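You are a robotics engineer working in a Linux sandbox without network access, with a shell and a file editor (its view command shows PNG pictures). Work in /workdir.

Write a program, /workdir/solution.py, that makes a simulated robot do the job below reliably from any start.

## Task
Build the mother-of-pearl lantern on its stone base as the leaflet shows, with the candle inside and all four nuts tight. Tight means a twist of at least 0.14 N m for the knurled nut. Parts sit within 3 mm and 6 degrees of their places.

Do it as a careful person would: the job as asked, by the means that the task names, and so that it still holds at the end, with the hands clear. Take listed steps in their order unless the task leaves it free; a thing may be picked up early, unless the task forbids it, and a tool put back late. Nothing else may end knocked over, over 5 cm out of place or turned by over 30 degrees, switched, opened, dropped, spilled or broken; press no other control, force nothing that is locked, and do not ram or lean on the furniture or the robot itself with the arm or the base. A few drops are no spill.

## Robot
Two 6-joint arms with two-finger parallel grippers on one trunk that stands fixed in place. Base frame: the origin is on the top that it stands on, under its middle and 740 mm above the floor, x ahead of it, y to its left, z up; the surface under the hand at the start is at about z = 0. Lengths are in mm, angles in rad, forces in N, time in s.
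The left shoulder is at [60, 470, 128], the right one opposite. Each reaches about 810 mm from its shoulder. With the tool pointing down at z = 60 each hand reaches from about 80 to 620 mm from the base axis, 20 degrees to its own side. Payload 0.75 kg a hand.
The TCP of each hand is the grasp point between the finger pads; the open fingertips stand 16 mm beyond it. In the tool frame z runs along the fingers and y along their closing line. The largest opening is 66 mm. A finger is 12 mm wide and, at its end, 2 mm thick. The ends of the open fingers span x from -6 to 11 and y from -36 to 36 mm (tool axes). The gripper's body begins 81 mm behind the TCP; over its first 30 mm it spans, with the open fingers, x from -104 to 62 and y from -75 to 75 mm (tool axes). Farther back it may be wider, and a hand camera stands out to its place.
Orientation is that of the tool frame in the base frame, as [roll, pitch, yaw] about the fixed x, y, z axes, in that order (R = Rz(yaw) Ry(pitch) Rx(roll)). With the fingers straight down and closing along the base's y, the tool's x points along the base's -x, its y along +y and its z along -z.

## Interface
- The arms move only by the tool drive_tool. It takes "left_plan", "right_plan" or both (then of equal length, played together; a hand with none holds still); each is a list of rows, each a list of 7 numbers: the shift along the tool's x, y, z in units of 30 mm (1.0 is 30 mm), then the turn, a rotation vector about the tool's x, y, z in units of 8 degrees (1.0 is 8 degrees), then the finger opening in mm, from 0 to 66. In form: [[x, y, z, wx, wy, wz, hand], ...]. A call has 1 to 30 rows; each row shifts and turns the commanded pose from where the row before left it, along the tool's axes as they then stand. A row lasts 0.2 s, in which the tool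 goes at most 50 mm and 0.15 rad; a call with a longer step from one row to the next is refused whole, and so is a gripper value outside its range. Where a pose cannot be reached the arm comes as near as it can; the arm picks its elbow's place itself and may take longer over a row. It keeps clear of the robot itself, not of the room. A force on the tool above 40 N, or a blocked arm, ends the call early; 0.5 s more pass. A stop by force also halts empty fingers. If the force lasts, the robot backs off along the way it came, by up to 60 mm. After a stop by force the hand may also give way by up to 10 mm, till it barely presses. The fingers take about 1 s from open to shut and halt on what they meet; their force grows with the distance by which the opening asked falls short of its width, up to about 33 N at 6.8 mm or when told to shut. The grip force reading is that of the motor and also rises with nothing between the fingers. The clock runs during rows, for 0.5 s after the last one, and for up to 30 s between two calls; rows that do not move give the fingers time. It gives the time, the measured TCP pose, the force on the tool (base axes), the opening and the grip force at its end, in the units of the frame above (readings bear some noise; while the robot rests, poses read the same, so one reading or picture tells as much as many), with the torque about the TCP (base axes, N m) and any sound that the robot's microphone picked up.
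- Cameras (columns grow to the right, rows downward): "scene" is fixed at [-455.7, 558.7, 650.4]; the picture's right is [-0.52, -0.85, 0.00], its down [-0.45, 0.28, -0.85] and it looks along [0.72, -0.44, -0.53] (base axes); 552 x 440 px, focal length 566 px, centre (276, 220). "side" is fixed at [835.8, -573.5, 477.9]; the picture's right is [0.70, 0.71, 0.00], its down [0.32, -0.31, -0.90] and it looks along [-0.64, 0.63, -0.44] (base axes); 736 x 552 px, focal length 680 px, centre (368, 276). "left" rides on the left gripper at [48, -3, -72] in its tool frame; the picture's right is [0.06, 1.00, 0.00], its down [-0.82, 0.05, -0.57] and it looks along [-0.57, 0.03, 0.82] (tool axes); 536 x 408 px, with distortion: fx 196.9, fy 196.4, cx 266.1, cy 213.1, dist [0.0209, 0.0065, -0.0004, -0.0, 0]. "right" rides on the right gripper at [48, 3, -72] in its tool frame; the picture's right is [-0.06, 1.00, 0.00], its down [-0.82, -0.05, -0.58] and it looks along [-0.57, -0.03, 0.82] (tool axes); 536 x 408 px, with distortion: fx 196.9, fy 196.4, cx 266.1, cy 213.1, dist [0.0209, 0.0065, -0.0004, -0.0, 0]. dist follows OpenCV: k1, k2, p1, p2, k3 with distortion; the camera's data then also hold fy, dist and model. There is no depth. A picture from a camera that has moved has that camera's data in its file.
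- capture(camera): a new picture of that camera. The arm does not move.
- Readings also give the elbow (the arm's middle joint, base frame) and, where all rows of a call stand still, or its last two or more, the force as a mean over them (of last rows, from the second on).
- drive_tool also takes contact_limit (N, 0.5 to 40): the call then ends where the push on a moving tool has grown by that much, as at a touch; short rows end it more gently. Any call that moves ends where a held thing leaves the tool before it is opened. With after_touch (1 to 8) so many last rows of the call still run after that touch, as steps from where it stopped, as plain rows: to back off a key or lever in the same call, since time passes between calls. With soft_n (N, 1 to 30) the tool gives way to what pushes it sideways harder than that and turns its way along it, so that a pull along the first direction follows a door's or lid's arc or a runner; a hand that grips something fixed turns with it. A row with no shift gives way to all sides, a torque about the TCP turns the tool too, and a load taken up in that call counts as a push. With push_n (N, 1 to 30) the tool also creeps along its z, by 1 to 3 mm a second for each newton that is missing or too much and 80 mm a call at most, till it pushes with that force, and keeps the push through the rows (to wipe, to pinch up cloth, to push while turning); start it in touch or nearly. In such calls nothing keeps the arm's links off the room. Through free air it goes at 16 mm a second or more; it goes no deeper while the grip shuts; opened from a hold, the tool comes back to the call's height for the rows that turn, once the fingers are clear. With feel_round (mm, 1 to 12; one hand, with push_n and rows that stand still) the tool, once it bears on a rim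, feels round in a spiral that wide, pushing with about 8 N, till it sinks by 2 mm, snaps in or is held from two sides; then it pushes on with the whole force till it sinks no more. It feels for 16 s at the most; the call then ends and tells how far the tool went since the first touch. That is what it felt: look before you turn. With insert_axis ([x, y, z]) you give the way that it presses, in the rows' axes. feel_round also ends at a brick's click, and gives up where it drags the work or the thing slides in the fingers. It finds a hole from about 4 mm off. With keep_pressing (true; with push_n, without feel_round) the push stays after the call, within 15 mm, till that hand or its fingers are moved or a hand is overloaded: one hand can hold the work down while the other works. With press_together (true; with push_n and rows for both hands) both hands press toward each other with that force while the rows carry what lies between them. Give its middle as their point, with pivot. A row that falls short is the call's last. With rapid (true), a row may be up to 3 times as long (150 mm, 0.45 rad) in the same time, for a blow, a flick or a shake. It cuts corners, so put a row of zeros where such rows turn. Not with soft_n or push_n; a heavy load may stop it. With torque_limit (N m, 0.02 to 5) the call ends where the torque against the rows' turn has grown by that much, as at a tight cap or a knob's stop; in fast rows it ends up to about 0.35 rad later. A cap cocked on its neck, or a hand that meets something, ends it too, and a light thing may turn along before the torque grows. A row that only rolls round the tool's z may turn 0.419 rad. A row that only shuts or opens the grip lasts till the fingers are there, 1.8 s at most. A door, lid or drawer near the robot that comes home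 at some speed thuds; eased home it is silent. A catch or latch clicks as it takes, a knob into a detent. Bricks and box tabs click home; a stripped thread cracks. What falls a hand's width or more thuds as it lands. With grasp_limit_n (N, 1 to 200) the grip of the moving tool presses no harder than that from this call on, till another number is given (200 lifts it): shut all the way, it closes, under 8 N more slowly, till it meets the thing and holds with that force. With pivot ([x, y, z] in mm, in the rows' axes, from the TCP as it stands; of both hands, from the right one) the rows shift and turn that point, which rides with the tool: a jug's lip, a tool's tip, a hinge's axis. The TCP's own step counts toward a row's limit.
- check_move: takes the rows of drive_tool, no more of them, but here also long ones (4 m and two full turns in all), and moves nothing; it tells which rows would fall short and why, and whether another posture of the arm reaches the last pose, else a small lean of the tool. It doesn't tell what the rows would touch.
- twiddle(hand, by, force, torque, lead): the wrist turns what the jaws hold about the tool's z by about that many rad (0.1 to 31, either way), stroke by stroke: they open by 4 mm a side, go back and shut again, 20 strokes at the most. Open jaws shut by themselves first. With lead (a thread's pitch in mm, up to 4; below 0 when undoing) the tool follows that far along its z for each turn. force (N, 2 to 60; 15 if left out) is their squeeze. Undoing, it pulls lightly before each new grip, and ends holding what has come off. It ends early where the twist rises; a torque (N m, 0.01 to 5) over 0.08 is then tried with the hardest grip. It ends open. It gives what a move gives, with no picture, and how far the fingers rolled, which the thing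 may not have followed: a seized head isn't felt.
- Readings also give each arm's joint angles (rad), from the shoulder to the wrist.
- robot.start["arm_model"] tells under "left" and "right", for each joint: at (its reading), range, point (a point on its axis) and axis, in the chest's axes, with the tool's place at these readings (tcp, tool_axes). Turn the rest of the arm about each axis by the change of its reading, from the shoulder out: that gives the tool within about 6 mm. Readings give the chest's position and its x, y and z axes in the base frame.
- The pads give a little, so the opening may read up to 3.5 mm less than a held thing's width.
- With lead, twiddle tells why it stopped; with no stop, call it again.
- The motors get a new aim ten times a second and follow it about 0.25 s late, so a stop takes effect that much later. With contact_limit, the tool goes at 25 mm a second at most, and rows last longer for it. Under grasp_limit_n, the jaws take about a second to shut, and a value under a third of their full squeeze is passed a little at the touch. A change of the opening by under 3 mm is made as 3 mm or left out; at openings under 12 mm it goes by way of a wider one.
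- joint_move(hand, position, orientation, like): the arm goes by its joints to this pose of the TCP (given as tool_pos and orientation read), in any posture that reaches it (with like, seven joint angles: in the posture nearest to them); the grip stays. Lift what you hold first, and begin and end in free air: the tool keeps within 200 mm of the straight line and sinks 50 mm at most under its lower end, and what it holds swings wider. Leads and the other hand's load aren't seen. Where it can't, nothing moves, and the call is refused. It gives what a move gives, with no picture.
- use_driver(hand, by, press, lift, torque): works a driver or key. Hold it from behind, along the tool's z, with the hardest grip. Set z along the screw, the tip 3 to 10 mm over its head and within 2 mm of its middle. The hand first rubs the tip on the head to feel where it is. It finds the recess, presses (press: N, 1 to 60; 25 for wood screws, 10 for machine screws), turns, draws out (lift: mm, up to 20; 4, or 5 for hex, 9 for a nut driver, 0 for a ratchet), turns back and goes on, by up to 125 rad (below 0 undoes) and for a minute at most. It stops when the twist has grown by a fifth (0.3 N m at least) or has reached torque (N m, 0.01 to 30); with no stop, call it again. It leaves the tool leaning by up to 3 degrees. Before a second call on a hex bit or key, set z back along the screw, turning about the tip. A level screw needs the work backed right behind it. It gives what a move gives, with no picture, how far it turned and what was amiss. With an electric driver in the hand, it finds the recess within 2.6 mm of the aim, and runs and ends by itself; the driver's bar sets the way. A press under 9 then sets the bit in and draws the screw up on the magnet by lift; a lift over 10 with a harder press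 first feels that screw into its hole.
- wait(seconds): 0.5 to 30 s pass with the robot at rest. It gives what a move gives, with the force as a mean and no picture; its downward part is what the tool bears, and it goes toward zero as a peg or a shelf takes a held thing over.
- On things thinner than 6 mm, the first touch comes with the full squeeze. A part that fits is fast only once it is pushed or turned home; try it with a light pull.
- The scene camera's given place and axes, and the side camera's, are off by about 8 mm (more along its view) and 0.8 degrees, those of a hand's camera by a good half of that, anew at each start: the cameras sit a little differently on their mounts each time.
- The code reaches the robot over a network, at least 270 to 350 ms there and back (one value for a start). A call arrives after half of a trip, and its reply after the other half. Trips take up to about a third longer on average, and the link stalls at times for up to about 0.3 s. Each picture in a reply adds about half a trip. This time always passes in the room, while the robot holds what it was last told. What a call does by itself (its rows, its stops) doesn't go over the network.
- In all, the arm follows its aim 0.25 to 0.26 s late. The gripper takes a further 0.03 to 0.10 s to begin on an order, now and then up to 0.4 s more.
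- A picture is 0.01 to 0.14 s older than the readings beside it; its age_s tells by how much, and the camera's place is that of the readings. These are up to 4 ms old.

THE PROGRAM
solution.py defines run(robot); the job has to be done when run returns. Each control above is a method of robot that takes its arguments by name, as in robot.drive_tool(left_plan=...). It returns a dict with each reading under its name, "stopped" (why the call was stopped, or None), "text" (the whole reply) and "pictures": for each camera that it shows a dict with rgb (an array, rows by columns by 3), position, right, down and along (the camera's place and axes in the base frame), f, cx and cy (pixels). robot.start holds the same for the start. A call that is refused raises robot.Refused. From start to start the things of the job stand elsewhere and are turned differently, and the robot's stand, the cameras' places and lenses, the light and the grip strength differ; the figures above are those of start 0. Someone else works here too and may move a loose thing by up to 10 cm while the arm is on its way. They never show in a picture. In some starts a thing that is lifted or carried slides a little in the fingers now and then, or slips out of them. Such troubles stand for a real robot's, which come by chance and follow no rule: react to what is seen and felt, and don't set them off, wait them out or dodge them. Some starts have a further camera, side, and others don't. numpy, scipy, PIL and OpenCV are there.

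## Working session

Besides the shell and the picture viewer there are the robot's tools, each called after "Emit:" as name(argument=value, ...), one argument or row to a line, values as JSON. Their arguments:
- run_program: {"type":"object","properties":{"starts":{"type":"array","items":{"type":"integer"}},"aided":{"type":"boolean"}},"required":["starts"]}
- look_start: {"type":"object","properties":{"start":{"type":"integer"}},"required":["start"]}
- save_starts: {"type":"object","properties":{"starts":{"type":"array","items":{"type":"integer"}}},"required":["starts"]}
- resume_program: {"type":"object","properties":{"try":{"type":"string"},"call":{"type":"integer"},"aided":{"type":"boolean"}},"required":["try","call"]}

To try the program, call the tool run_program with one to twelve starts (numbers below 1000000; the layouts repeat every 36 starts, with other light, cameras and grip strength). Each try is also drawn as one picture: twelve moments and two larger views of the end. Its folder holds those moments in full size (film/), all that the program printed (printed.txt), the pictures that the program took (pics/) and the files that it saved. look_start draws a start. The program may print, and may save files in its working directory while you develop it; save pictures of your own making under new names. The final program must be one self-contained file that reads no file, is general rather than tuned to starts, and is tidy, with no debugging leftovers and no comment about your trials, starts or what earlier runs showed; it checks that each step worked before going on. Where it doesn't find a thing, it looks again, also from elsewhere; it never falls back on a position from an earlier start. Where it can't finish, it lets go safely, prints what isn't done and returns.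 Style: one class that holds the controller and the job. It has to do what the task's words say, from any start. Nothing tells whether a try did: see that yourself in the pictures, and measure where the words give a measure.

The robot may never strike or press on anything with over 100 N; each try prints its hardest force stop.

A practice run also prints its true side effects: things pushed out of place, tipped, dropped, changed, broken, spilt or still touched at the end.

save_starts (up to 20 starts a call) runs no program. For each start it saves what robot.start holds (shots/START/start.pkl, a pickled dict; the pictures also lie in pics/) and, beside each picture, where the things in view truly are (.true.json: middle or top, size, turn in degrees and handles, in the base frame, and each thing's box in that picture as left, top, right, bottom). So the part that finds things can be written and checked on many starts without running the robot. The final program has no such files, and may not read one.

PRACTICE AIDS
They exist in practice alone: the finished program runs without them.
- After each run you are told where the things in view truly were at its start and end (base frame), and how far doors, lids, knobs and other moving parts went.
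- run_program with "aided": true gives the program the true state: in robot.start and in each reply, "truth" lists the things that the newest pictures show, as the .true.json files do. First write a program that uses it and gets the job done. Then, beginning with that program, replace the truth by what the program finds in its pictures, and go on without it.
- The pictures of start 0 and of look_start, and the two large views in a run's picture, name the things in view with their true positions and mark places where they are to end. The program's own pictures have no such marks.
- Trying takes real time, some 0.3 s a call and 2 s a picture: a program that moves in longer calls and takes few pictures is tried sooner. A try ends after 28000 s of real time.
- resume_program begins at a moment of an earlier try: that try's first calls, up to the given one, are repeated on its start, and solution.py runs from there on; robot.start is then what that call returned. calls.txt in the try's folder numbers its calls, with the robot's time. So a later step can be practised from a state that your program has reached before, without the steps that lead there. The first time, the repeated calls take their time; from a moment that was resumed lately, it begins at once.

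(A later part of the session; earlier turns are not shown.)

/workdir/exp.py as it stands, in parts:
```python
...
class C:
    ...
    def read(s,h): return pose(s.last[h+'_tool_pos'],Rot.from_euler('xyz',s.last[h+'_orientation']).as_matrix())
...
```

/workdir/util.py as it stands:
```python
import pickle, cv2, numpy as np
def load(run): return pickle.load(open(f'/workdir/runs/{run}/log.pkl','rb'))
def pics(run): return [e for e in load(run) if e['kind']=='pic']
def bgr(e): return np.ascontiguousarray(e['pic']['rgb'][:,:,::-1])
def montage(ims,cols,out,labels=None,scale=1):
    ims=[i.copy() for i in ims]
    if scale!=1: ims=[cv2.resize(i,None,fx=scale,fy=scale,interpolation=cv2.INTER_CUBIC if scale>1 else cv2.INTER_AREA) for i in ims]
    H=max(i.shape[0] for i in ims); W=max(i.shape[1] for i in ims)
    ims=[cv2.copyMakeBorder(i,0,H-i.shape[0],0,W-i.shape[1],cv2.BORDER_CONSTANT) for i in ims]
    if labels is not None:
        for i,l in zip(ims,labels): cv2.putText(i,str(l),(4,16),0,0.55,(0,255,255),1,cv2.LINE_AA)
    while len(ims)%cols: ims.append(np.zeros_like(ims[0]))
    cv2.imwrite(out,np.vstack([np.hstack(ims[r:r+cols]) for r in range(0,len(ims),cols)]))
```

Emit:
run_program(
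  starts=[1,2,3,5,7,9,10,12,15,18,23,29],
)

```text
start 1: the program ran to its end; ended at 90 s after 36 calls; force stops 0; side effects: none; picture: runs/009_start1/film.png
truly, at the start (base frame, mm): candle cup middle [185.0, 268.0, 10.0], turned -63.0 degrees; pillar candle middle [153.0, 101.0, 20.0], turned -179.0 degrees; corner post middle [282.0, 200.0, 64.0], turned -95.0 degrees; corner post middle [277.0, 147.0, 64.0], turned -95.0 degrees; corner post middle [273.0, 93.0, 64.0], turned -95.0 degrees; corner post middle [268.0, 39.0, 64.0], turned -95.0 degrees; carved panel middle [392.0, 196.0, 25.0], turned 3.0 degrees; carved panel middle [394.0, 150.0, 25.0], turned 3.0 degrees; carved panel middle [397.0, 104.0, 25.0], turned 3.0 degrees; carved panel middle [399.0, 58.0, 25.0], turned 3.0 degrees; shell pane middle [381.0, -228.0, 34.0], turned 7.0 degrees; shell pane middle [386.0, -274.0, 34.0], turned 7.0 degrees; shell pane middle [392.0, -320.0, 34.0], turned 7.0 degrees; shell pane middle [397.0, -365.0, 34.0], turned 7.0 degrees; top frame middle [419.0, -531.0, 19.0], turned -96.0 degrees; copper cowl middle [444.0, 361.0, 26.0], turned -27.0 degrees
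truly, at the end (base frame, mm): candle cup middle [185.0, 268.0, 10.0], turned -63.0 degrees; pillar candle middle [153.0, 101.0, 20.0], turned -179.0 degrees; corner post middle [282.0, 200.0, 64.0], turned -95.0 degrees; corner post middle [277.0, 147.0, 64.0], turned -95.0 degrees; corner post middle [273.0, 93.0, 64.0], turned -95.0 degrees; corner post middle [268.0, 39.0, 64.0], turned -95.0 degrees; carved panel middle [392.0, 196.0, 25.0], turned 3.0 degrees; carved panel middle [394.0, 150.0, 25.0], turned 3.0 degrees; carved panel middle [397.0, 104.0, 25.0], turned 3.0 degrees; carved panel middle [399.0, 58.0, 25.0], turned 3.0 degrees; shell pane middle [381.0, -228.0, 34.0], turned 7.0 degrees; shell pane middle [386.0, -274.0, 34.0], turned 7.0 degrees; shell pane middle [392.0, -320.0, 34.0], turned 7.0 degrees; shell pane middle [397.0, -365.0, 34.0], turned 7.0 degrees; top frame middle [419.0, -531.0, 19.0], turned -96.0 degrees; copper cowl middle [444.0, 361.0, 26.0], turned -27.0 degrees

start 2: the program ran to its end; ended at 88 s after 36 calls; force stops 0; side effects: none; picture: runs/009_start2/film.png
truly, at the start (base frame, mm): candle cup middle [133.0, 236.0, 10.0], turned -132.0 degrees; pillar candle middle [393.0, 59.0, 20.0], turned -98.0 degrees; corner post middle [227.0, 242.0, 64.0], turned -89.0 degrees; corner post middle [228.0, 188.0, 64.0], turned -89.0 degrees; corner post middle [230.0, 134.0, 64.0], turned -89.0 degrees; corner post middle [231.0, 80.0, 64.0], turned -89.0 degrees; carved panel middle [323.0, 268.0, 25.0], turned 14.0 degrees; carved panel middle [334.0, 224.0, 25.0], turned 14.0 degrees; carved panel middle [345.0, 179.0, 25.0], turned 14.0 degrees; carved panel middle [356.0, 134.0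, 25.0], turned 14.0 degrees; shell pane middle [296.0, -218.0, 34.0], turned 12.0 degrees; shell pane middle [306.0, -263.0, 34.0], turned 12.0 degrees; shell pane middle [315.0, -308.0, 34.0], turned 12.0 degrees; shell pane middle [324.0, -353.0, 34.0], turned 12.0 degrees; top frame middle [303.0, -510.0, 19.0], turned -66.0 degrees; copper cowl middle [370.0, 389.0, 26.0], turned -59.0 degrees
truly, at the end (base frame, mm): candle cup middle [133.0, 236.0, 10.0], turned -132.0 degrees; pillar candle middle [393.0, 59.0, 20.0], turned -98.0 degrees; corner post middle [227.0, 242.0, 64.0], turned -89.0 degrees; corner post middle [228.0, 188.0, 64.0], turned -89.0 degrees; corner post middle [230.0, 134.0, 64.0], turned -89.0 degrees; corner post middle [231.0, 80.0, 64.0], turned -89.0 degrees; carved panel middle [323.0, 268.0, 25.0], turned 14.0 degrees; carved panel middle [334.0, 224.0, 25.0], turned 14.0 degrees; carved panel middle [345.0, 179.0, 25.0], turned 14.0 degrees; carved panel middle [356.0, 134.0, 25.0], turned 14.0 degrees; shell pane middle [296.0, -218.0, 34.0], turned 12.0 degrees; shell pane middle [306.0, -263.0, 34.0], turned 12.0 degrees; shell pane middle [315.0, -308.0, 34.0], turned 12.0 degrees; shell pane middle [324.0, -353.0, 34.0], turned 12.0 degrees; top frame middle [303.0, -510.0, 19.0], turned -66.0 degrees; copper cowl middle [370.0, 389.0, 26.0], turned -59.0 degrees

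start 3: the program ran to its end; ended at 89 s after 36 calls; force stops 0; side effects: none; picture: runs/009_start3/film.png
truly, at the start (base frame, mm): candle cup middle [48.0, 279.0, 10.0], turned 143.0 degrees; pillar candle middle [99.0, 151.0, 20.0], turned -115.0 degrees; corner post middle [256.0, 265.0, 64.0], turned -86.0 degrees; corner post middle [259.0, 211.0, 64.0], turned -86.0 degrees; corner post middle [263.0, 157.0, 64.0], turned -86.0 degrees; corner post middle [267.0, 103.0, 64.0], turned -86.0 degrees; carved panel middle [377.0, 165.0, 25.0], turned 4.0 degrees; carved panel middle [380.0, 119.0, 25.0], turned 4.0 degrees; carved panel middle [384.0, 73.0, 25.0], turned 4.0 degrees; carved panel middle [387.0, 27.0, 25.0], turned 4.0 degrees; shell pane middle [380.0, -276.0, 34.0], turned 6.0 degrees; shell pane middle [385.0, -322.0, 34.0], turned 6.0 degrees; shell pane middle [390.0, -367.0, 34.0], turned 6.0 degrees; shell pane middle [395.0, -413.0, 34.0], turned 6.0 degrees; top frame middle [337.0, -540.0, 19.0], turned -95.0 degrees; copper cowl middle [502.0, 362.0, 26.0], turned -140.0 degrees
truly, at the end (base frame, mm): candle cup middle [48.0, 279.0, 10.0], turned 143.0 degrees; pillar candle middle [99.0, 151.0, 20.0], turned -115.0 degrees; corner post middle [256.0, 265.0, 64.0], turned -86.0 degrees; corner post middle [259.0, 211.0, 64.0], turned -86.0 degrees; corner post middle [263.0, 157.0, 64.0], turned -86.0 degrees; corner post middle [267.0, 103.0, 64.0], turned -86.0 degrees; carved panel middle [377.0, 165.0, 25.0], turned 4.0 degrees; carved panel middle [380.0, 119.0, 25.0], turned 4.0 degrees; carved panel middle [384.0, 73.0, 25.0], turned 4.0 degrees; carved panel middle [387.0, 27.0, 25.0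], turned 4.0 degrees; shell pane middle [380.0, -276.0, 34.0], turned 6.0 degrees; shell pane middle [385.0, -322.0, 34.0], turned 6.0 degrees; shell pane middle [390.0, -367.0, 34.0], turned 6.0 degrees; shell pane middle [395.0, -413.0, 34.0], turned 6.0 degrees; top frame middle [337.0, -540.0, 19.0], turned -95.0 degrees; copper cowl middle [502.0, 362.0, 26.0], turned -140.0 degrees

start 5: the program ran to its end; ended at 88 s after 36 calls; force stops 0; side effects: none; picture: runs/009_start5/film.png
truly, at the start (base frame, mm): candle cup middle [294.0, 365.0, 10.0], turned 12.0 degrees; pillar candle middle [186.0, 365.0, 20.0], turned -4.0 degrees; corner post middle [192.0, 265.0, 64.0], turned -124.0 degrees; corner post middle [162.0, 221.0, 64.0], turned -124.0 degrees; corner post middle [132.0, 176.0, 64.0], turned -124.0 degrees; corner post middle [102.0, 131.0, 64.0], turned -124.0 degrees; carved panel middle [411.0, 268.0, 25.0], turned 1.0 degrees; carved panel middle [411.0, 222.0, 25.0], turned 1.0 degrees; carved panel middle [412.0, 176.0, 25.0], turned 1.0 degrees; carved panel middle [413.0, 130.0, 25.0], turned 1.0 degrees; shell pane middle [391.0, -132.0, 34.0], turned 16.0 degrees; shell pane middle [403.0, -176.0, 34.0], turned 16.0 degrees; shell pane middle [416.0, -220.0, 34.0], turned 16.0 degrees; shell pane middle [428.0, -265.0, 34.0], turned 16.0 degrees; top frame middle [355.0, -459.0, 19.0], turned -122.0 degrees; copper cowl middle [484.0, 454.0, 26.0], turned 101.0 degrees
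truly, at the end (base frame, mm): candle cup middle [294.0, 365.0, 10.0], turned 12.0 degrees; pillar candle middle [186.0, 365.0, 20.0], turned -4.0 degrees; corner post middle [192.0, 265.0, 64.0], turned -124.0 degrees; corner post middle [162.0, 221.0, 64.0], turned -124.0 degrees; corner post middle [132.0, 176.0, 64.0], turned -124.0 degrees; corner post middle [102.0, 131.0, 64.0], turned -124.0 degrees; carved panel middle [411.0, 268.0, 25.0], turned 1.0 degrees; carved panel middle [411.0, 222.0, 25.0], turned 1.0 degrees; carved panel middle [412.0, 176.0, 25.0], turned 1.0 degrees; carved panel middle [413.0, 130.0, 25.0], turned 1.0 degrees; shell pane middle [391.0, -132.0, 34.0], turned 16.0 degrees; shell pane middle [403.0, -176.0, 34.0], turned 16.0 degrees; shell pane middle [416.0, -220.0, 34.0], turned 16.0 degrees; shell pane middle [428.0, -265.0, 34.0], turned 16.0 degrees; top frame middle [355.0, -459.0, 19.0], turned -122.0 degrees; copper cowl middle [484.0, 454.0, 26.0], turned 101.0 degrees

start 7: the program ran to its end; ended at 92 s after 36 calls; force stops 0; side effects: none; picture: runs/009_start7/film.png
truly, at the start (base frame, mm): candle cup middle [184.0, 255.0, 10.0], turned -113.0 degrees; pillar candle middle [139.0, 342.0, 20.0], turned 43.0 degrees; corner post middle [174.0, 164.0, 64.0], turned -111.0 degrees; corner post middle [155.0, 114.0, 64.0], turned -111.0 degrees; corner post middle [136.0, 63.0, 64.0], turned -111.0 degrees; corner post middle [117.0, 13.0, 64.0], turned -111.0 degrees; carved panel middle [306.0, 243.0, 25.0], turned 5.0 degrees; carved panel middle [310.0, 198.0, 25.0], turned 5.0 degrees; carved panel middle [314.0, 152.0, 25.0], turned 5.0 degrees; carved panel middle [318.0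, 106.0, 25.0], turned 5.0 degrees; shell pane middle [354.0, -229.0, 34.0], turned 1.0 degrees; shell pane middle [355.0, -275.0, 34.0], turned 1.0 degrees; shell pane middle [356.0, -321.0, 34.0], turned 1.0 degrees; shell pane middle [357.0, -367.0, 34.0], turned 1.0 degrees; top frame middle [355.0, -550.0, 19.0], turned -69.0 degrees; copper cowl middle [514.0, 214.0, 26.0], turned -155.0 degrees
truly, at the end (base frame, mm): candle cup middle [184.0, 255.0, 10.0], turned -113.0 degrees; pillar candle middle [139.0, 342.0, 20.0], turned 43.0 degrees; corner post middle [174.0, 164.0, 64.0], turned -111.0 degrees; corner post middle [155.0, 114.0, 64.0], turned -111.0 degrees; corner post middle [136.0, 63.0, 64.0], turned -111.0 degrees; corner post middle [117.0, 13.0, 64.0], turned -111.0 degrees; carved panel middle [306.0, 243.0, 25.0], turned 5.0 degrees; carved panel middle [310.0, 198.0, 25.0], turned 5.0 degrees; carved panel middle [314.0, 152.0, 25.0], turned 5.0 degrees; carved panel middle [318.0, 106.0, 25.0], turned 5.0 degrees; shell pane middle [354.0, -229.0, 34.0], turned 1.0 degrees; shell pane middle [355.0, -275.0, 34.0], turned 1.0 degrees; shell pane middle [356.0, -321.0, 34.0], turned 1.0 degrees; shell pane middle [357.0, -367.0, 34.0], turned 1.0 degrees; top frame middle [355.0, -550.0, 19.0], turned -69.0 degrees; copper cowl middle [514.0, 214.0, 26.0], turned -155.0 degrees

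start 9: the program ran to its end; ended at 90 s after 36 calls; force stops 0; side effects: none; picture: runs/009_start9/film.png
truly, at the start (base frame, mm): candle cup middle [545.0, 190.0, 10.0], turned -47.0 degrees; pillar candle middle [209.0, 344.0, 20.0], turned -102.0 degrees; corner post middle [216.0, 256.0, 64.0], turned -104.0 degrees; corner post middle [203.0, 204.0, 64.0], turned -104.0 degrees; corner post middle [190.0, 151.0, 64.0], turned -104.0 degrees; corner post middle [177.0, 99.0, 64.0], turned -104.0 degrees; carved panel middle [325.0, 261.0, 25.0], turned 2.0 degrees; carved panel middle [327.0, 215.0, 25.0], turned 2.0 degrees; carved panel middle [328.0, 169.0, 25.0], turned 2.0 degrees; carved panel middle [330.0, 123.0, 25.0], turned 2.0 degrees; shell pane middle [367.0, -170.0, 34.0], turned 0.0 degrees; shell pane middle [367.0, -216.0, 34.0], turned 0.0 degrees; shell pane middle [367.0, -262.0, 34.0], turned 0.0 degrees; shell pane middle [366.0, -308.0, 34.0], turned 0.0 degrees; top frame middle [430.0, -461.0, 19.0], turned -90.0 degrees; copper cowl middle [298.0, 457.0, 26.0], turned -5.0 degrees
truly, at the end (base frame, mm): candle cup middle [545.0, 190.0, 10.0], turned -47.0 degrees; pillar candle middle [209.0, 344.0, 20.0], turned -102.0 degrees; corner post middle [216.0, 256.0, 64.0], turned -104.0 degrees; corner post middle [203.0, 204.0, 64.0], turned -104.0 degrees; corner post middle [190.0, 151.0, 64.0], turned -104.0 degrees; corner post middle [177.0, 99.0, 64.0], turned -104.0 degrees; carved panel middle [325.0, 261.0, 25.0], turned 2.0 degrees; carved panel middle [327.0, 215.0, 25.0], turned 2.0 degrees; carved panel middle [328.0, 169.0, 25.0], turned 2.0 degrees; carved panel middle [330.0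, 123.0, 25.0], turned 2.0 degrees; shell pane middle [367.0, -170.0, 34.0], turned 0.0 degrees; shell pane middle [367.0, -216.0, 34.0], turned 0.0 degrees; shell pane middle [367.0, -262.0, 34.0], turned 0.0 degrees; shell pane middle [366.0, -308.0, 34.0], turned 0.0 degrees; top frame middle [430.0, -461.0, 19.0], turned -90.0 degrees; copper cowl middle [298.0, 457.0, 26.0], turned -5.0 degrees

start 10: the program ran to its end; ended at 88 s after 36 calls; force stops 0; side effects: none; picture: runs/009_start10/film.png
truly, at the start (base frame, mm): candle cup middle [158.0, 152.0, 10.0], turned -96.0 degrees; pillar candle middle [246.0, 483.0, 20.0], turned 159.0 degrees; corner post middle [250.0, 289.0, 64.0], turned -79.0 degrees; corner post middle [260.0, 236.0, 64.0], turned -79.0 degrees; corner post middle [271.0, 183.0, 64.0], turned -79.0 degrees; corner post middle [281.0, 130.0, 64.0], turned -79.0 degrees; carved panel middle [386.0, 337.0, 25.0], turned -5.0 degrees; carved panel middle [382.0, 291.0, 25.0], turned -5.0 degrees; carved panel middle [379.0, 245.0, 25.0], turned -5.0 degrees; carved panel middle [375.0, 199.0, 25.0], turned -5.0 degrees; shell pane middle [380.0, -156.0, 34.0], turned 0.0 degrees; shell pane middle [380.0, -202.0, 34.0], turned 0.0 degrees; shell pane middle [380.0, -248.0, 34.0], turned 0.0 degrees; shell pane middle [380.0, -294.0, 34.0], turned 0.0 degrees; top frame middle [206.0, -330.0, 19.0], turned -112.0 degrees; copper cowl middle [532.0, 370.0, 26.0], turned 73.0 degrees
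truly, at the end (base frame, mm): candle cup middle [158.0, 152.0, 10.0], turned -96.0 degrees; pillar candle middle [246.0, 483.0, 20.0], turned 159.0 degrees; corner post middle [250.0, 289.0, 64.0], turned -79.0 degrees; corner post middle [260.0, 236.0, 64.0], turned -79.0 degrees; corner post middle [271.0, 183.0, 64.0], turned -79.0 degrees; corner post middle [281.0, 130.0, 64.0], turned -79.0 degrees; carved panel middle [386.0, 337.0, 25.0], turned -5.0 degrees; carved panel middle [382.0, 291.0, 25.0], turned -5.0 degrees; carved panel middle [379.0, 245.0, 25.0], turned -5.0 degrees; carved panel middle [375.0, 199.0, 25.0], turned -5.0 degrees; shell pane middle [380.0, -156.0, 34.0], turned 0.0 degrees; shell pane middle [380.0, -202.0, 34.0], turned 0.0 degrees; shell pane middle [380.0, -248.0, 34.0], turned 0.0 degrees; shell pane middle [380.0, -294.0, 34.0], turned 0.0 degrees; top frame middle [206.0, -330.0, 19.0], turned -112.0 degrees; copper cowl middle [532.0, 370.0, 26.0], turned 73.0 degrees

start 12: the program ran to its end; ended at 92 s after 36 calls; force stops 0; side effects: none; picture: runs/009_start12/film.png
truly, at the start (base frame, mm): candle cup middle [327.0, 513.0, 10.0], turned -45.0 degrees; pillar candle middle [326.0, 613.0, 20.0], turned 119.0 degrees; corner post middle [241.0, 389.0, 64.0], turned -109.0 degrees; corner post middle [224.0, 338.0, 64.0], turned -109.0 degrees; corner post middle [206.0, 287.0, 64.0], turned -109.0 degrees; corner post middle [189.0, 236.0, 64.0], turned -109.0 degrees; carved panel middle [340.0, 404.0, 25.0], turned 1.0 degrees; carved panel middle [340.0, 358.0, 25.0], turned 1.0 degrees; carved panel middle [341.0, 312.0, 25.0], turned 1.0 degrees; carved panel middle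 [342.0, 266.0, 25.0], turned 1.0 degrees; shell pane middle [374.0, -34.0, 34.0], turned -7.0 degrees; shell pane middle [369.0, -79.0, 34.0], turned -7.0 degrees; shell pane middle [363.0, -125.0, 34.0], turned -7.0 degrees; shell pane middle [358.0, -171.0, 34.0], turned -7.0 degrees; top frame middle [210.0, -288.0, 19.0], turned -77.0 degrees; copper cowl middle [566.0, 521.0, 26.0], turned 82.0 degrees
truly, at the end (base frame, mm): candle cup middle [327.0, 513.0, 10.0], turned -45.0 degrees; pillar candle middle [326.0, 613.0, 20.0], turned 119.0 degrees; corner post middle [241.0, 389.0, 64.0], turned -109.0 degrees; corner post middle [224.0, 338.0, 64.0], turned -109.0 degrees; corner post middle [206.0, 287.0, 64.0], turned -109.0 degrees; corner post middle [189.0, 236.0, 64.0], turned -109.0 degrees; carved panel middle [340.0, 404.0, 25.0], turned 1.0 degrees; carved panel middle [340.0, 358.0, 25.0], turned 1.0 degrees; carved panel middle [341.0, 312.0, 25.0], turned 1.0 degrees; carved panel middle [342.0, 266.0, 25.0], turned 1.0 degrees; shell pane middle [374.0, -34.0, 34.0], turned -7.0 degrees; shell pane middle [369.0, -79.0, 34.0], turned -7.0 degrees; shell pane middle [363.0, -125.0, 34.0], turned -7.0 degrees; shell pane middle [358.0, -171.0, 34.0], turned -7.0 degrees; top frame middle [210.0, -288.0, 19.0], turned -77.0 degrees; copper cowl middle [566.0, 521.0, 26.0], turned 82.0 degrees

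start 15: the program ran to its end; ended at 89 s after 36 calls; force stops 0; side effects: none; picture: runs/009_start15/film.png
truly, at the start (base frame, mm): candle cup middle [258.0, 400.0, 10.0], turned 51.0 degrees; pillar candle middle [492.0, 359.0, 20.0], turned -39.0 degrees; corner post middle [281.0, 302.0, 64.0], turned -104.0 degrees; corner post middle [268.0, 250.0, 64.0], turned -104.0 degrees; corner post middle [255.0, 197.0, 64.0], turned -104.0 degrees; corner post middle [243.0, 145.0, 64.0], turned -104.0 degrees; carved panel middle [386.0, 278.0, 25.0], turned 0.0 degrees; carved panel middle [386.0, 232.0, 25.0], turned 0.0 degrees; carved panel middle [387.0, 186.0, 25.0], turned 0.0 degrees; carved panel middle [387.0, 140.0, 25.0], turned 0.0 degrees; shell pane middle [357.0, -130.0, 34.0], turned 14.0 degrees; shell pane middle [368.0, -174.0, 34.0], turned 14.0 degrees; shell pane middle [379.0, -219.0, 34.0], turned 14.0 degrees; shell pane middle [391.0, -263.0, 34.0], turned 14.0 degrees; top frame middle [360.0, -437.0, 19.0], turned -68.0 degrees; copper cowl middle [356.0, 443.0, 26.0], turned 152.0 degrees
truly, at the end (base frame, mm): candle cup middle [258.0, 400.0, 10.0], turned 51.0 degrees; pillar candle middle [492.0, 359.0, 20.0], turned -39.0 degrees; corner post middle [281.0, 302.0, 64.0], turned -104.0 degrees; corner post middle [268.0, 250.0, 64.0], turned -104.0 degrees; corner post middle [255.0, 197.0, 64.0], turned -104.0 degrees; corner post middle [243.0, 145.0, 64.0], turned -104.0 degrees; carved panel middle [386.0, 278.0, 25.0], turned 0.0 degrees; carved panel middle [386.0, 232.0, 25.0], turned 0.0 degrees; carved panel middle [387.0, 186.0, 25.0], turned 0.0 degrees; carved panel middle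 [387.0, 140.0, 25.0], turned 0.0 degrees; shell pane middle [357.0, -130.0, 34.0], turned 14.0 degrees; shell pane middle [368.0, -174.0, 34.0], turned 14.0 degrees; shell pane middle [379.0, -219.0, 34.0], turned 14.0 degrees; shell pane middle [391.0, -263.0, 34.0], turned 14.0 degrees; top frame middle [360.0, -437.0, 19.0], turned -68.0 degrees; copper cowl middle [356.0, 443.0, 26.0], turned 152.0 degrees

start 18: the program ran to its end; ended at 91 s after 36 calls; force stops 0; side effects: none; picture: runs/009_start18/film.png
truly, at the start (base frame, mm): candle cup middle [491.0, 417.0, 10.0], turned 124.0 degrees; pillar candle middle [157.0, 227.0, 20.0], turned -122.0 degrees; corner post middle [258.0, 462.0, 64.0], turned -81.0 degrees; corner post middle [267.0, 409.0, 64.0], turned -81.0 degrees; corner post middle [276.0, 356.0, 64.0], turned -81.0 degrees; corner post middle [285.0, 303.0, 64.0], turned -81.0 degrees; carved panel middle [380.0, 404.0, 25.0], turned 0.0 degrees; carved panel middle [380.0, 358.0, 25.0], turned 0.0 degrees; carved panel middle [380.0, 312.0, 25.0], turned 0.0 degrees; carved panel middle [380.0, 266.0, 25.0], turned 0.0 degrees; shell pane middle [387.0, -16.0, 34.0], turned 0.0 degrees; shell pane middle [387.0, -62.0, 34.0], turned 0.0 degrees; shell pane middle [387.0, -108.0, 34.0], turned 0.0 degrees; shell pane middle [388.0, -154.0, 34.0], turned 0.0 degrees; top frame middle [243.0, -347.0, 19.0], turned -71.0 degrees; copper cowl middle [379.0, 516.0, 26.0], turned 30.0 degrees
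truly, at the end (base frame, mm): candle cup middle [491.0, 417.0, 10.0], turned 124.0 degrees; pillar candle middle [157.0, 227.0, 20.0], turned -122.0 degrees; corner post middle [258.0, 462.0, 64.0], turned -81.0 degrees; corner post middle [267.0, 409.0, 64.0], turned -81.0 degrees; corner post middle [276.0, 356.0, 64.0], turned -81.0 degrees; corner post middle [285.0, 303.0, 64.0], turned -81.0 degrees; carved panel middle [380.0, 404.0, 25.0], turned 0.0 degrees; carved panel middle [380.0, 358.0, 25.0], turned 0.0 degrees; carved panel middle [380.0, 312.0, 25.0], turned 0.0 degrees; carved panel middle [380.0, 266.0, 25.0], turned 0.0 degrees; shell pane middle [387.0, -16.0, 34.0], turned 0.0 degrees; shell pane middle [387.0, -62.0, 34.0], turned 0.0 degrees; shell pane middle [387.0, -108.0, 34.0], turned 0.0 degrees; shell pane middle [388.0, -154.0, 34.0], turned 0.0 degrees; top frame middle [243.0, -347.0, 19.0], turned -71.0 degrees; copper cowl middle [379.0, 516.0, 26.0], turned 30.0 degrees

start 23: the program ran to its end; ended at 90 s after 36 calls; force stops 0; side effects: none; picture: runs/009_start23/film.png
truly, at the start (base frame, mm): candle cup middle [180.0, 377.0, 10.0], turned -43.0 degrees; pillar candle middle [333.0, 473.0, 20.0], turned -43.0 degrees; corner post middle [172.0, 213.0, 64.0], turned -78.0 degrees; corner post middle [183.0, 160.0, 64.0], turned -78.0 degrees; corner post middle [195.0, 107.0, 64.0], turned -78.0 degrees; corner post middle [206.0, 54.0, 64.0], turned -78.0 degrees; carved panel middle [378.0, 305.0, 25.0], turned 6.0 degrees; carved panel middle [383.0, 259.0, 25.0], turned 6.0 degrees; carved panel middle [388.0, 213.0, 25.0], turned 6.0 degrees; carved panel middle [393.0, 168.0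, 25.0], turned 6.0 degrees; shell pane middle [374.0, -147.0, 34.0], turned -2.0 degrees; shell pane middle [372.0, -193.0, 34.0], turned -2.0 degrees; shell pane middle [370.0, -239.0, 34.0], turned -2.0 degrees; shell pane middle [368.0, -285.0, 34.0], turned -2.0 degrees; top frame middle [293.0, -468.0, 19.0], turned -94.0 degrees; copper cowl middle [503.0, 445.0, 26.0], turned -41.0 degrees
truly, at the end (base frame, mm): candle cup middle [180.0, 377.0, 10.0], turned -43.0 degrees; pillar candle middle [333.0, 473.0, 20.0], turned -43.0 degrees; corner post middle [172.0, 213.0, 64.0], turned -78.0 degrees; corner post middle [183.0, 160.0, 64.0], turned -78.0 degrees; corner post middle [195.0, 107.0, 64.0], turned -78.0 degrees; corner post middle [206.0, 54.0, 64.0], turned -78.0 degrees; carved panel middle [378.0, 305.0, 25.0], turned 6.0 degrees; carved panel middle [383.0, 259.0, 25.0], turned 6.0 degrees; carved panel middle [388.0, 213.0, 25.0], turned 6.0 degrees; carved panel middle [393.0, 168.0, 25.0], turned 6.0 degrees; shell pane middle [374.0, -147.0, 34.0], turned -2.0 degrees; shell pane middle [372.0, -193.0, 34.0], turned -2.0 degrees; shell pane middle [370.0, -239.0, 34.0], turned -2.0 degrees; shell pane middle [368.0, -285.0, 34.0], turned -2.0 degrees; top frame middle [293.0, -468.0, 19.0], turned -94.0 degrees; copper cowl middle [503.0, 445.0, 26.0], turned -41.0 degrees

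start 29: the program ran to its end; ended at 90 s after 36 calls; force stops 0; side effects: none; picture: runs/009_start29/film.png
truly, at the start (base frame, mm): candle cup middle [203.0, 461.0, 10.0], turned 65.0 degrees; pillar candle middle [131.0, 230.0, 20.0], turned 68.0 degrees; corner post middle [269.0, 359.0, 64.0], turned -92.0 degrees; corner post middle [267.0, 305.0, 64.0], turned -92.0 degrees; corner post middle [266.0, 251.0, 64.0], turned -92.0 degrees; corner post middle [264.0, 197.0, 64.0], turned -92.0 degrees; carved panel middle [387.0, 281.0, 25.0], turned 4.0 degrees; carved panel middle [391.0, 235.0, 25.0], turned 4.0 degrees; carved panel middle [394.0, 190.0, 25.0], turned 4.0 degrees; carved panel middle [398.0, 144.0, 25.0], turned 4.0 degrees; shell pane middle [408.0, -155.0, 34.0], turned -7.0 degrees; shell pane middle [402.0, -200.0, 34.0], turned -7.0 degrees; shell pane middle [397.0, -246.0, 34.0], turned -7.0 degrees; shell pane middle [391.0, -292.0, 34.0], turned -7.0 degrees; top frame middle [319.0, -415.0, 19.0], turned -71.0 degrees; copper cowl middle [520.0, 396.0, 26.0], turned 12.0 degrees
truly, at the end (base frame, mm): candle cup middle [203.0, 461.0, 10.0], turned 65.0 degrees; pillar candle middle [131.0, 230.0, 20.0], turned 68.0 degrees; corner post middle [269.0, 359.0, 64.0], turned -92.0 degrees; corner post middle [267.0, 305.0, 64.0], turned -92.0 degrees; corner post middle [266.0, 251.0, 64.0], turned -92.0 degrees; corner post middle [264.0, 197.0, 64.0], turned -92.0 degrees; carved panel middle [387.0, 281.0, 25.0], turned 4.0 degrees; carved panel middle [391.0, 235.0, 25.0], turned 4.0 degrees; carved panel middle [394.0, 190.0, 25.0], turned 4.0 degrees; carved panel middle [398.0, 144.0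, 25.0], turned 4.0 degrees; shell pane middle [408.0, -155.0, 34.0], turned -7.0 degrees; shell pane middle [402.0, -200.0, 34.0], turned -7.0 degrees; shell pane middle [397.0, -246.0, 34.0], turned -7.0 degrees; shell pane middle [391.0, -292.0, 34.0], turned -7.0 degrees; top frame middle [319.0, -415.0, 19.0], turned -71.0 degrees; copper cowl middle [520.0, 396.0, 26.0], turned 12.0 degrees
```

```bash
ls /workdir/runs
```

```text
003_start0
004_start0
005_start0
006_start0
007_start0
008_start0
009_start1
009_start10
009_start12
009_start15
009_start18
009_start2
009_start23
009_start29
009_start3
009_start5
009_start7
009_start9
```

```bash
cd /workdir && cat >> util.py <<'E'
import glob,os
def calls(run):
    start,cs=pickle.load(open(f'/workdir/runs/{run}/calls.pkl','rb'))
    for i,(name,kw,out) in enumerate(cs):
        if isinstance(out,dict):
            for c,p in out['pictures'].items():
                p['file']=f'/workdir/runs/{run}/pics/{i+1:03d}_{c}.png'
    return start,cs
def shots(run):
    out=[]
    for name,kw,r in calls(run)[1]:
        if name=='capture':
            p=dict(r['pictures'][kw['camera']]); p['rgb']=np.ascontiguousarray(cv2.imread(p['file'])[:,:,::-1]); out.append((kw['camera'],p))
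    return out
E
python -c "
from util import *
S=shots('009_start7'); montage([p['rgb'][:,:,::-1] for c,p in S[:7]+S[9:17]],4,'tmp/a.jpg',labels=list(range(7))+list(range(9,17)),scale=0.85)
import glob
R=sorted(glob.glob('runs/009*')); montage([shots(r[5:])[k][1]['rgb'][:,:,::-1] for r in R[:8] for k in (0,12)],4,'tmp/b.jpg',labels=[r[9:] for r in R[:8] for k in (0,1)],scale=0.85)
"
```

```text
[ WARN:0@0.024] global loadsave.cpp:275 findDecoder imread_('/workdir/runs/009_start7/pics/004_right.png'): can't open/read file: check file path/integrity
Traceback (most recent call last):
  File "<string>", line 3, in <module>
    S=shots('009_start7'); montage([p['rgb'][:,:,::-1] for c,p in S[:7]+S[9:17]],4,'tmp/a.jpg',labels=list(range(7))+list(range(9,17)),scale=0.85)
  File "/workdir/util.py", line 26, in shots
    p=dict(r['pictures'][kw['camera']]); p['rgb']=np.ascontiguousarray(cv2.imread(p['file'])[:,:,::-1]); out.append((kw['camera'],p))
                                                                       ~~~~~~~~~~~~~~~~~~~~~^^^^^^^^^^
TypeError: 'NoneType' object is not subscriptable
```

View /workdir/tmp/a.jpg

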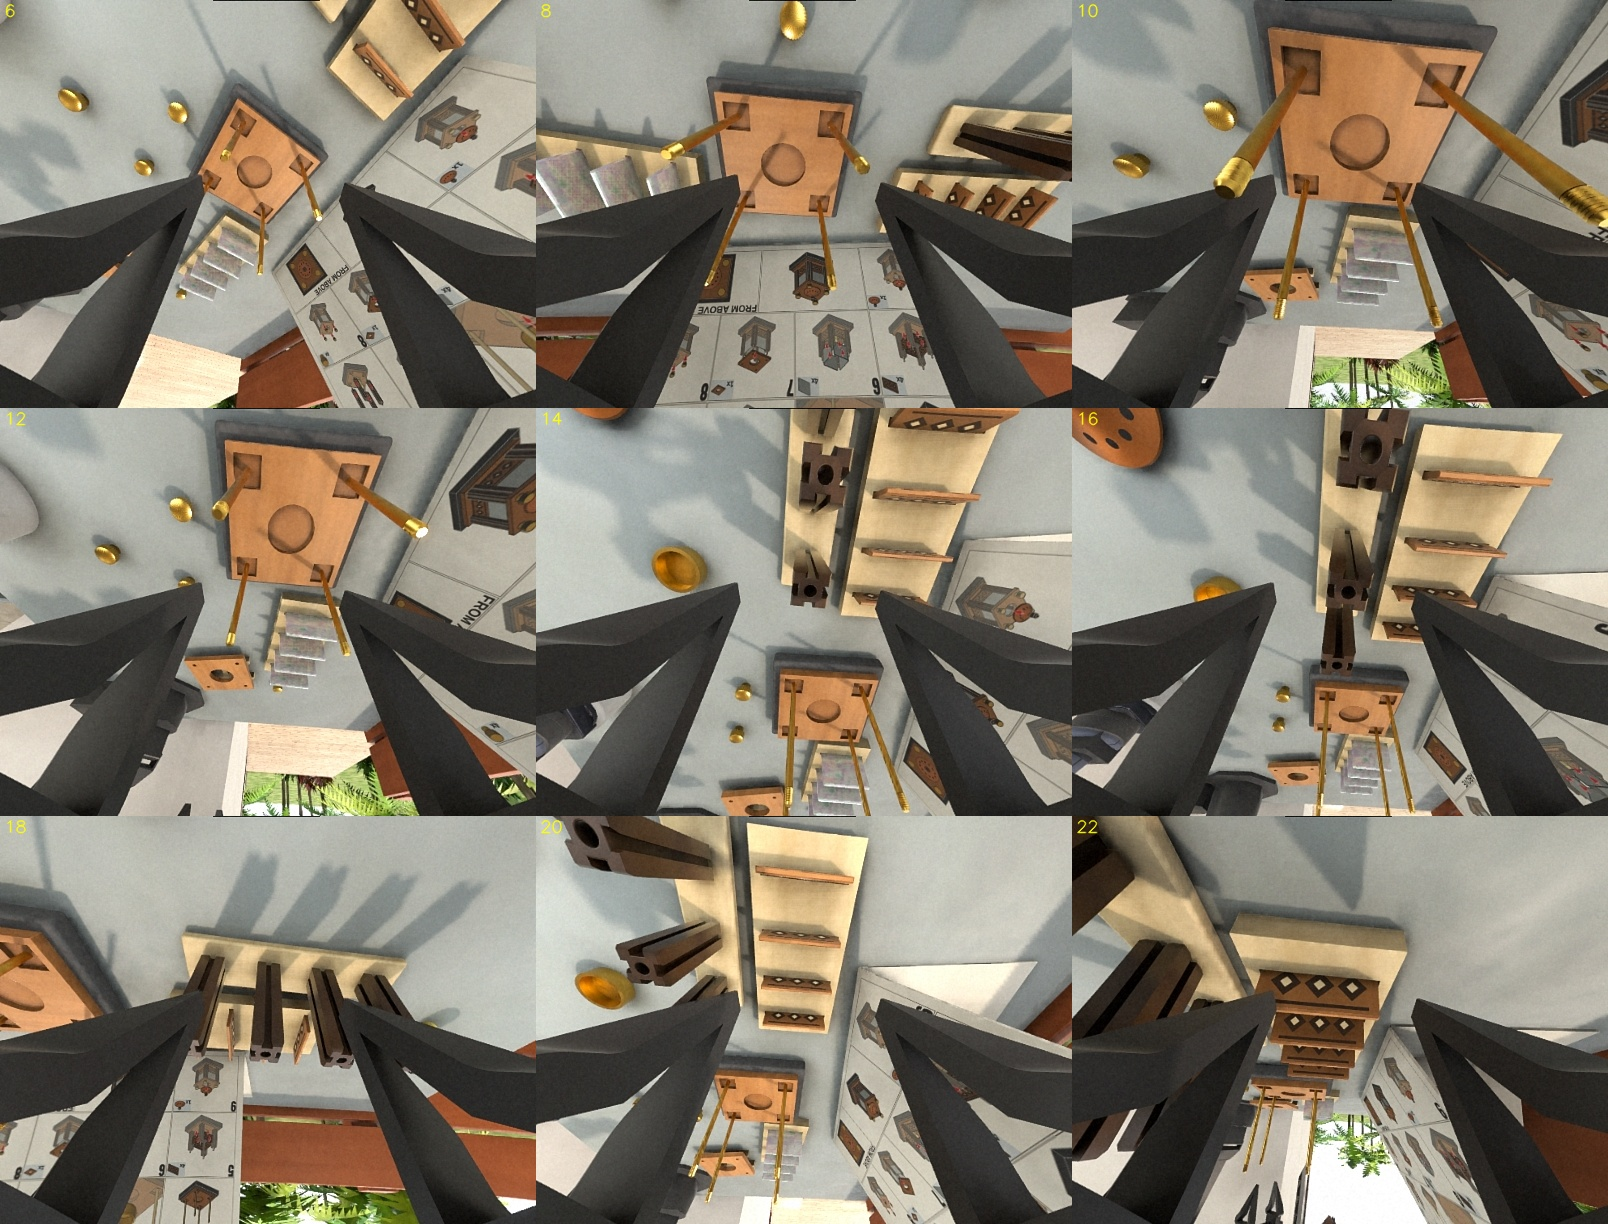

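View /workdir/tmp/b.jpg

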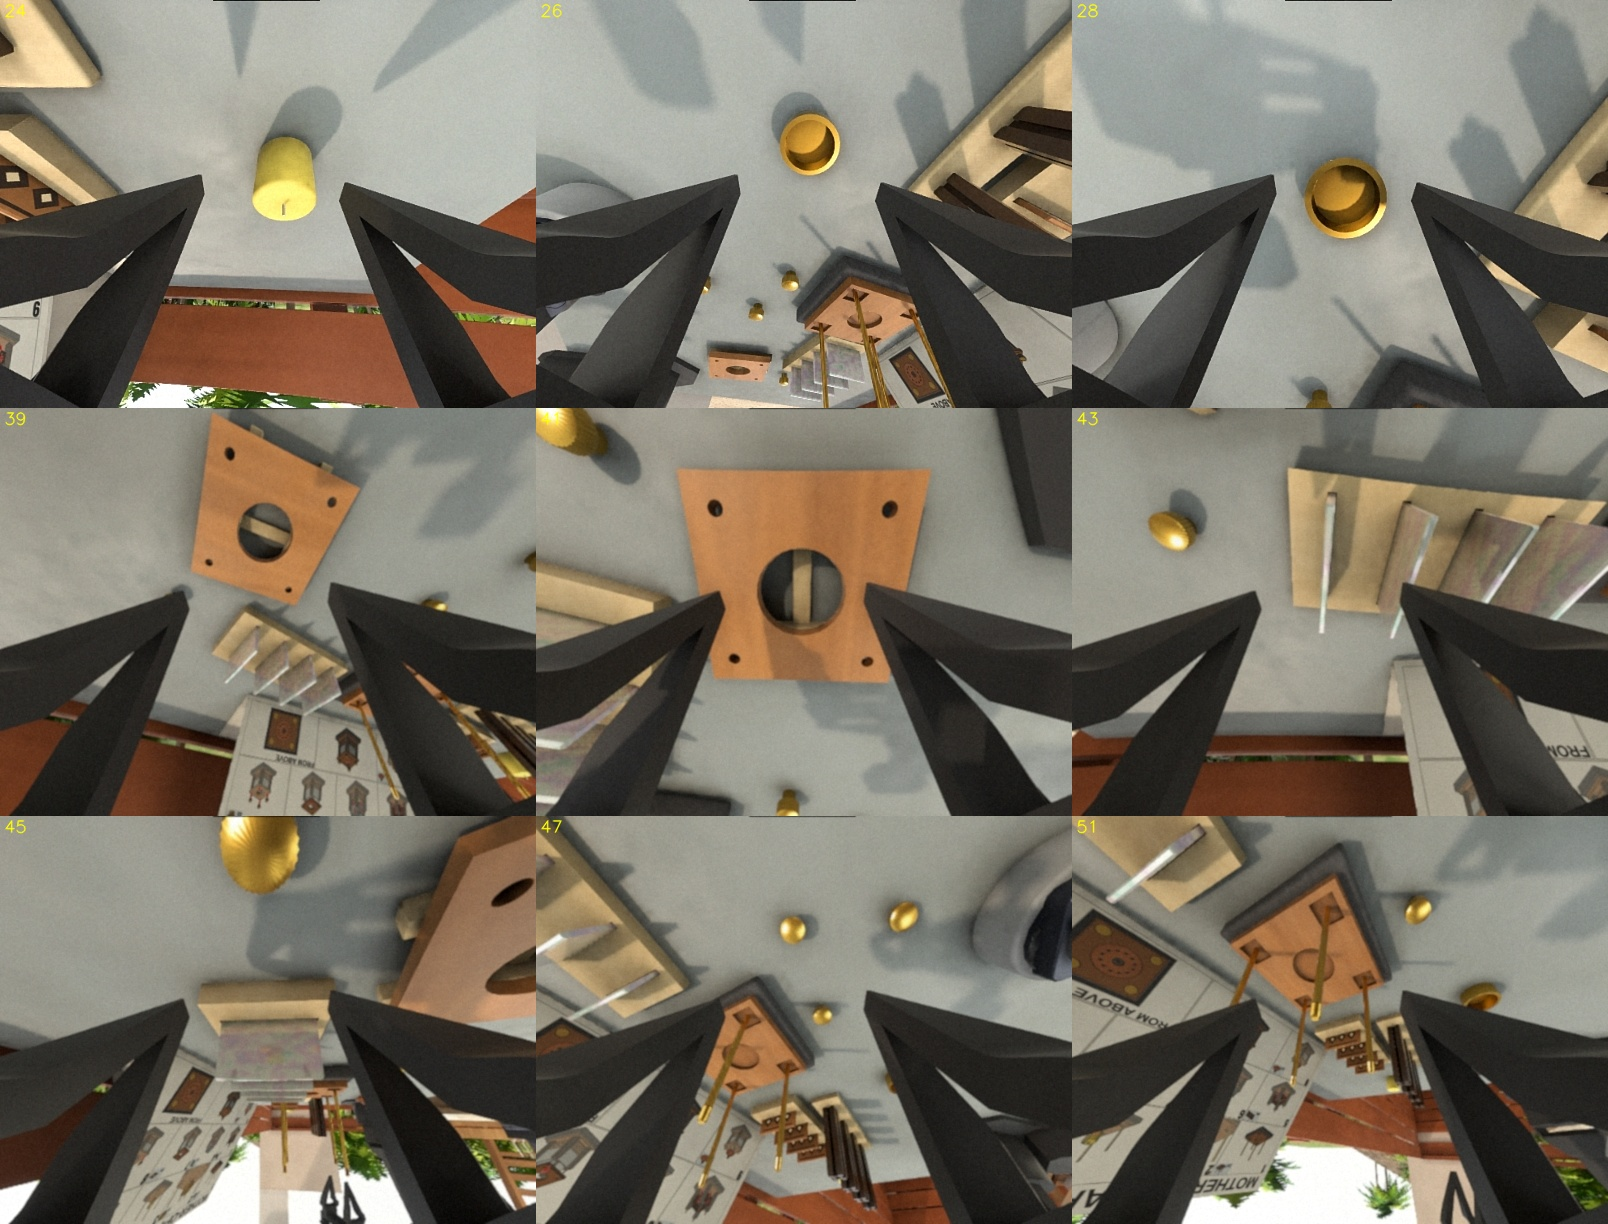

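```bash
cd /workdir && ls runs/009_start7/pics | grep png | tr '\n' ' '; head -6 runs/009_start7/calls.txt; ls runs/004_start0/pics | grep png | tr '\n' ' ' | cut -c1-200
```

```text
000_left.png 000_right.png 000_scene.png 000_side.png 002_right.png 005_right.png 008_right.png 011_right.png 014_right.png 017_right.png 020_right.png 023_right.png 026_right.png 028_left.png 031_left.png 034_left.png 037_left.png 040_left.png 043_left.png 046_left.png 049_left.png 052_left.png 1 1.5 s joint_move
2 1.9 s capture
3 7.0 s drive_tool
4 7.4 s capture
5 12.4 s drive_tool
6 12.8 s capture
000_left.png 000_right.png 000_scene.png 000_side.png 004_left.png 008_left.png 011_left.png 015_left.png 018_left.png 022_left.png 027_left.png 030_left.png 034_left.png 038_left.png 041_left.png 045
```

```bash
cd /workdir && python - <<'E'
s=open('util.py').read()
s=s.replace("""    for i,(name,kw,out) in enumerate(cs):
        if isinstance(out,dict):
            for c,p in out['pictures'].items():
                p['file']=f'/workdir/runs/{run}/pics/{i+1:03d}_{c}.png'
""","""    fs=sorted((int(os.path.basename(f).split('_')[0]),f) for f in glob.glob(f'/workdir/runs/{run}/pics/*.png'))
    fs=[f for n,f in fs if n>0]
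    for i,(name,kw,out) in enumerate(cs):
        if isinstance(out,dict):
            for c,p in out['pictures'].items(): p['file']=fs.pop(0) if fs else None
""")
open('util.py','w').write(s)
E
python -c "
from util import *
S=shots('009_start7'); montage([p['rgb'][:,:,::-1] for c,p in S[:7]+S[9:17]],4,'tmp/a.jpg',labels=list(range(7))+list(range(9,17)),scale=0.85)
import glob
R=sorted(glob.glob('runs/009*')); montage([shots(r[5:])[k][1]['rgb'][:,:,::-1] for r in R[:8] for k in (0,12)],4,'tmp/b.jpg',labels=[r[9:] for r in R[:8] for k in (0,1)],scale=0.85)
" && echo ok
```

```text
ok
```

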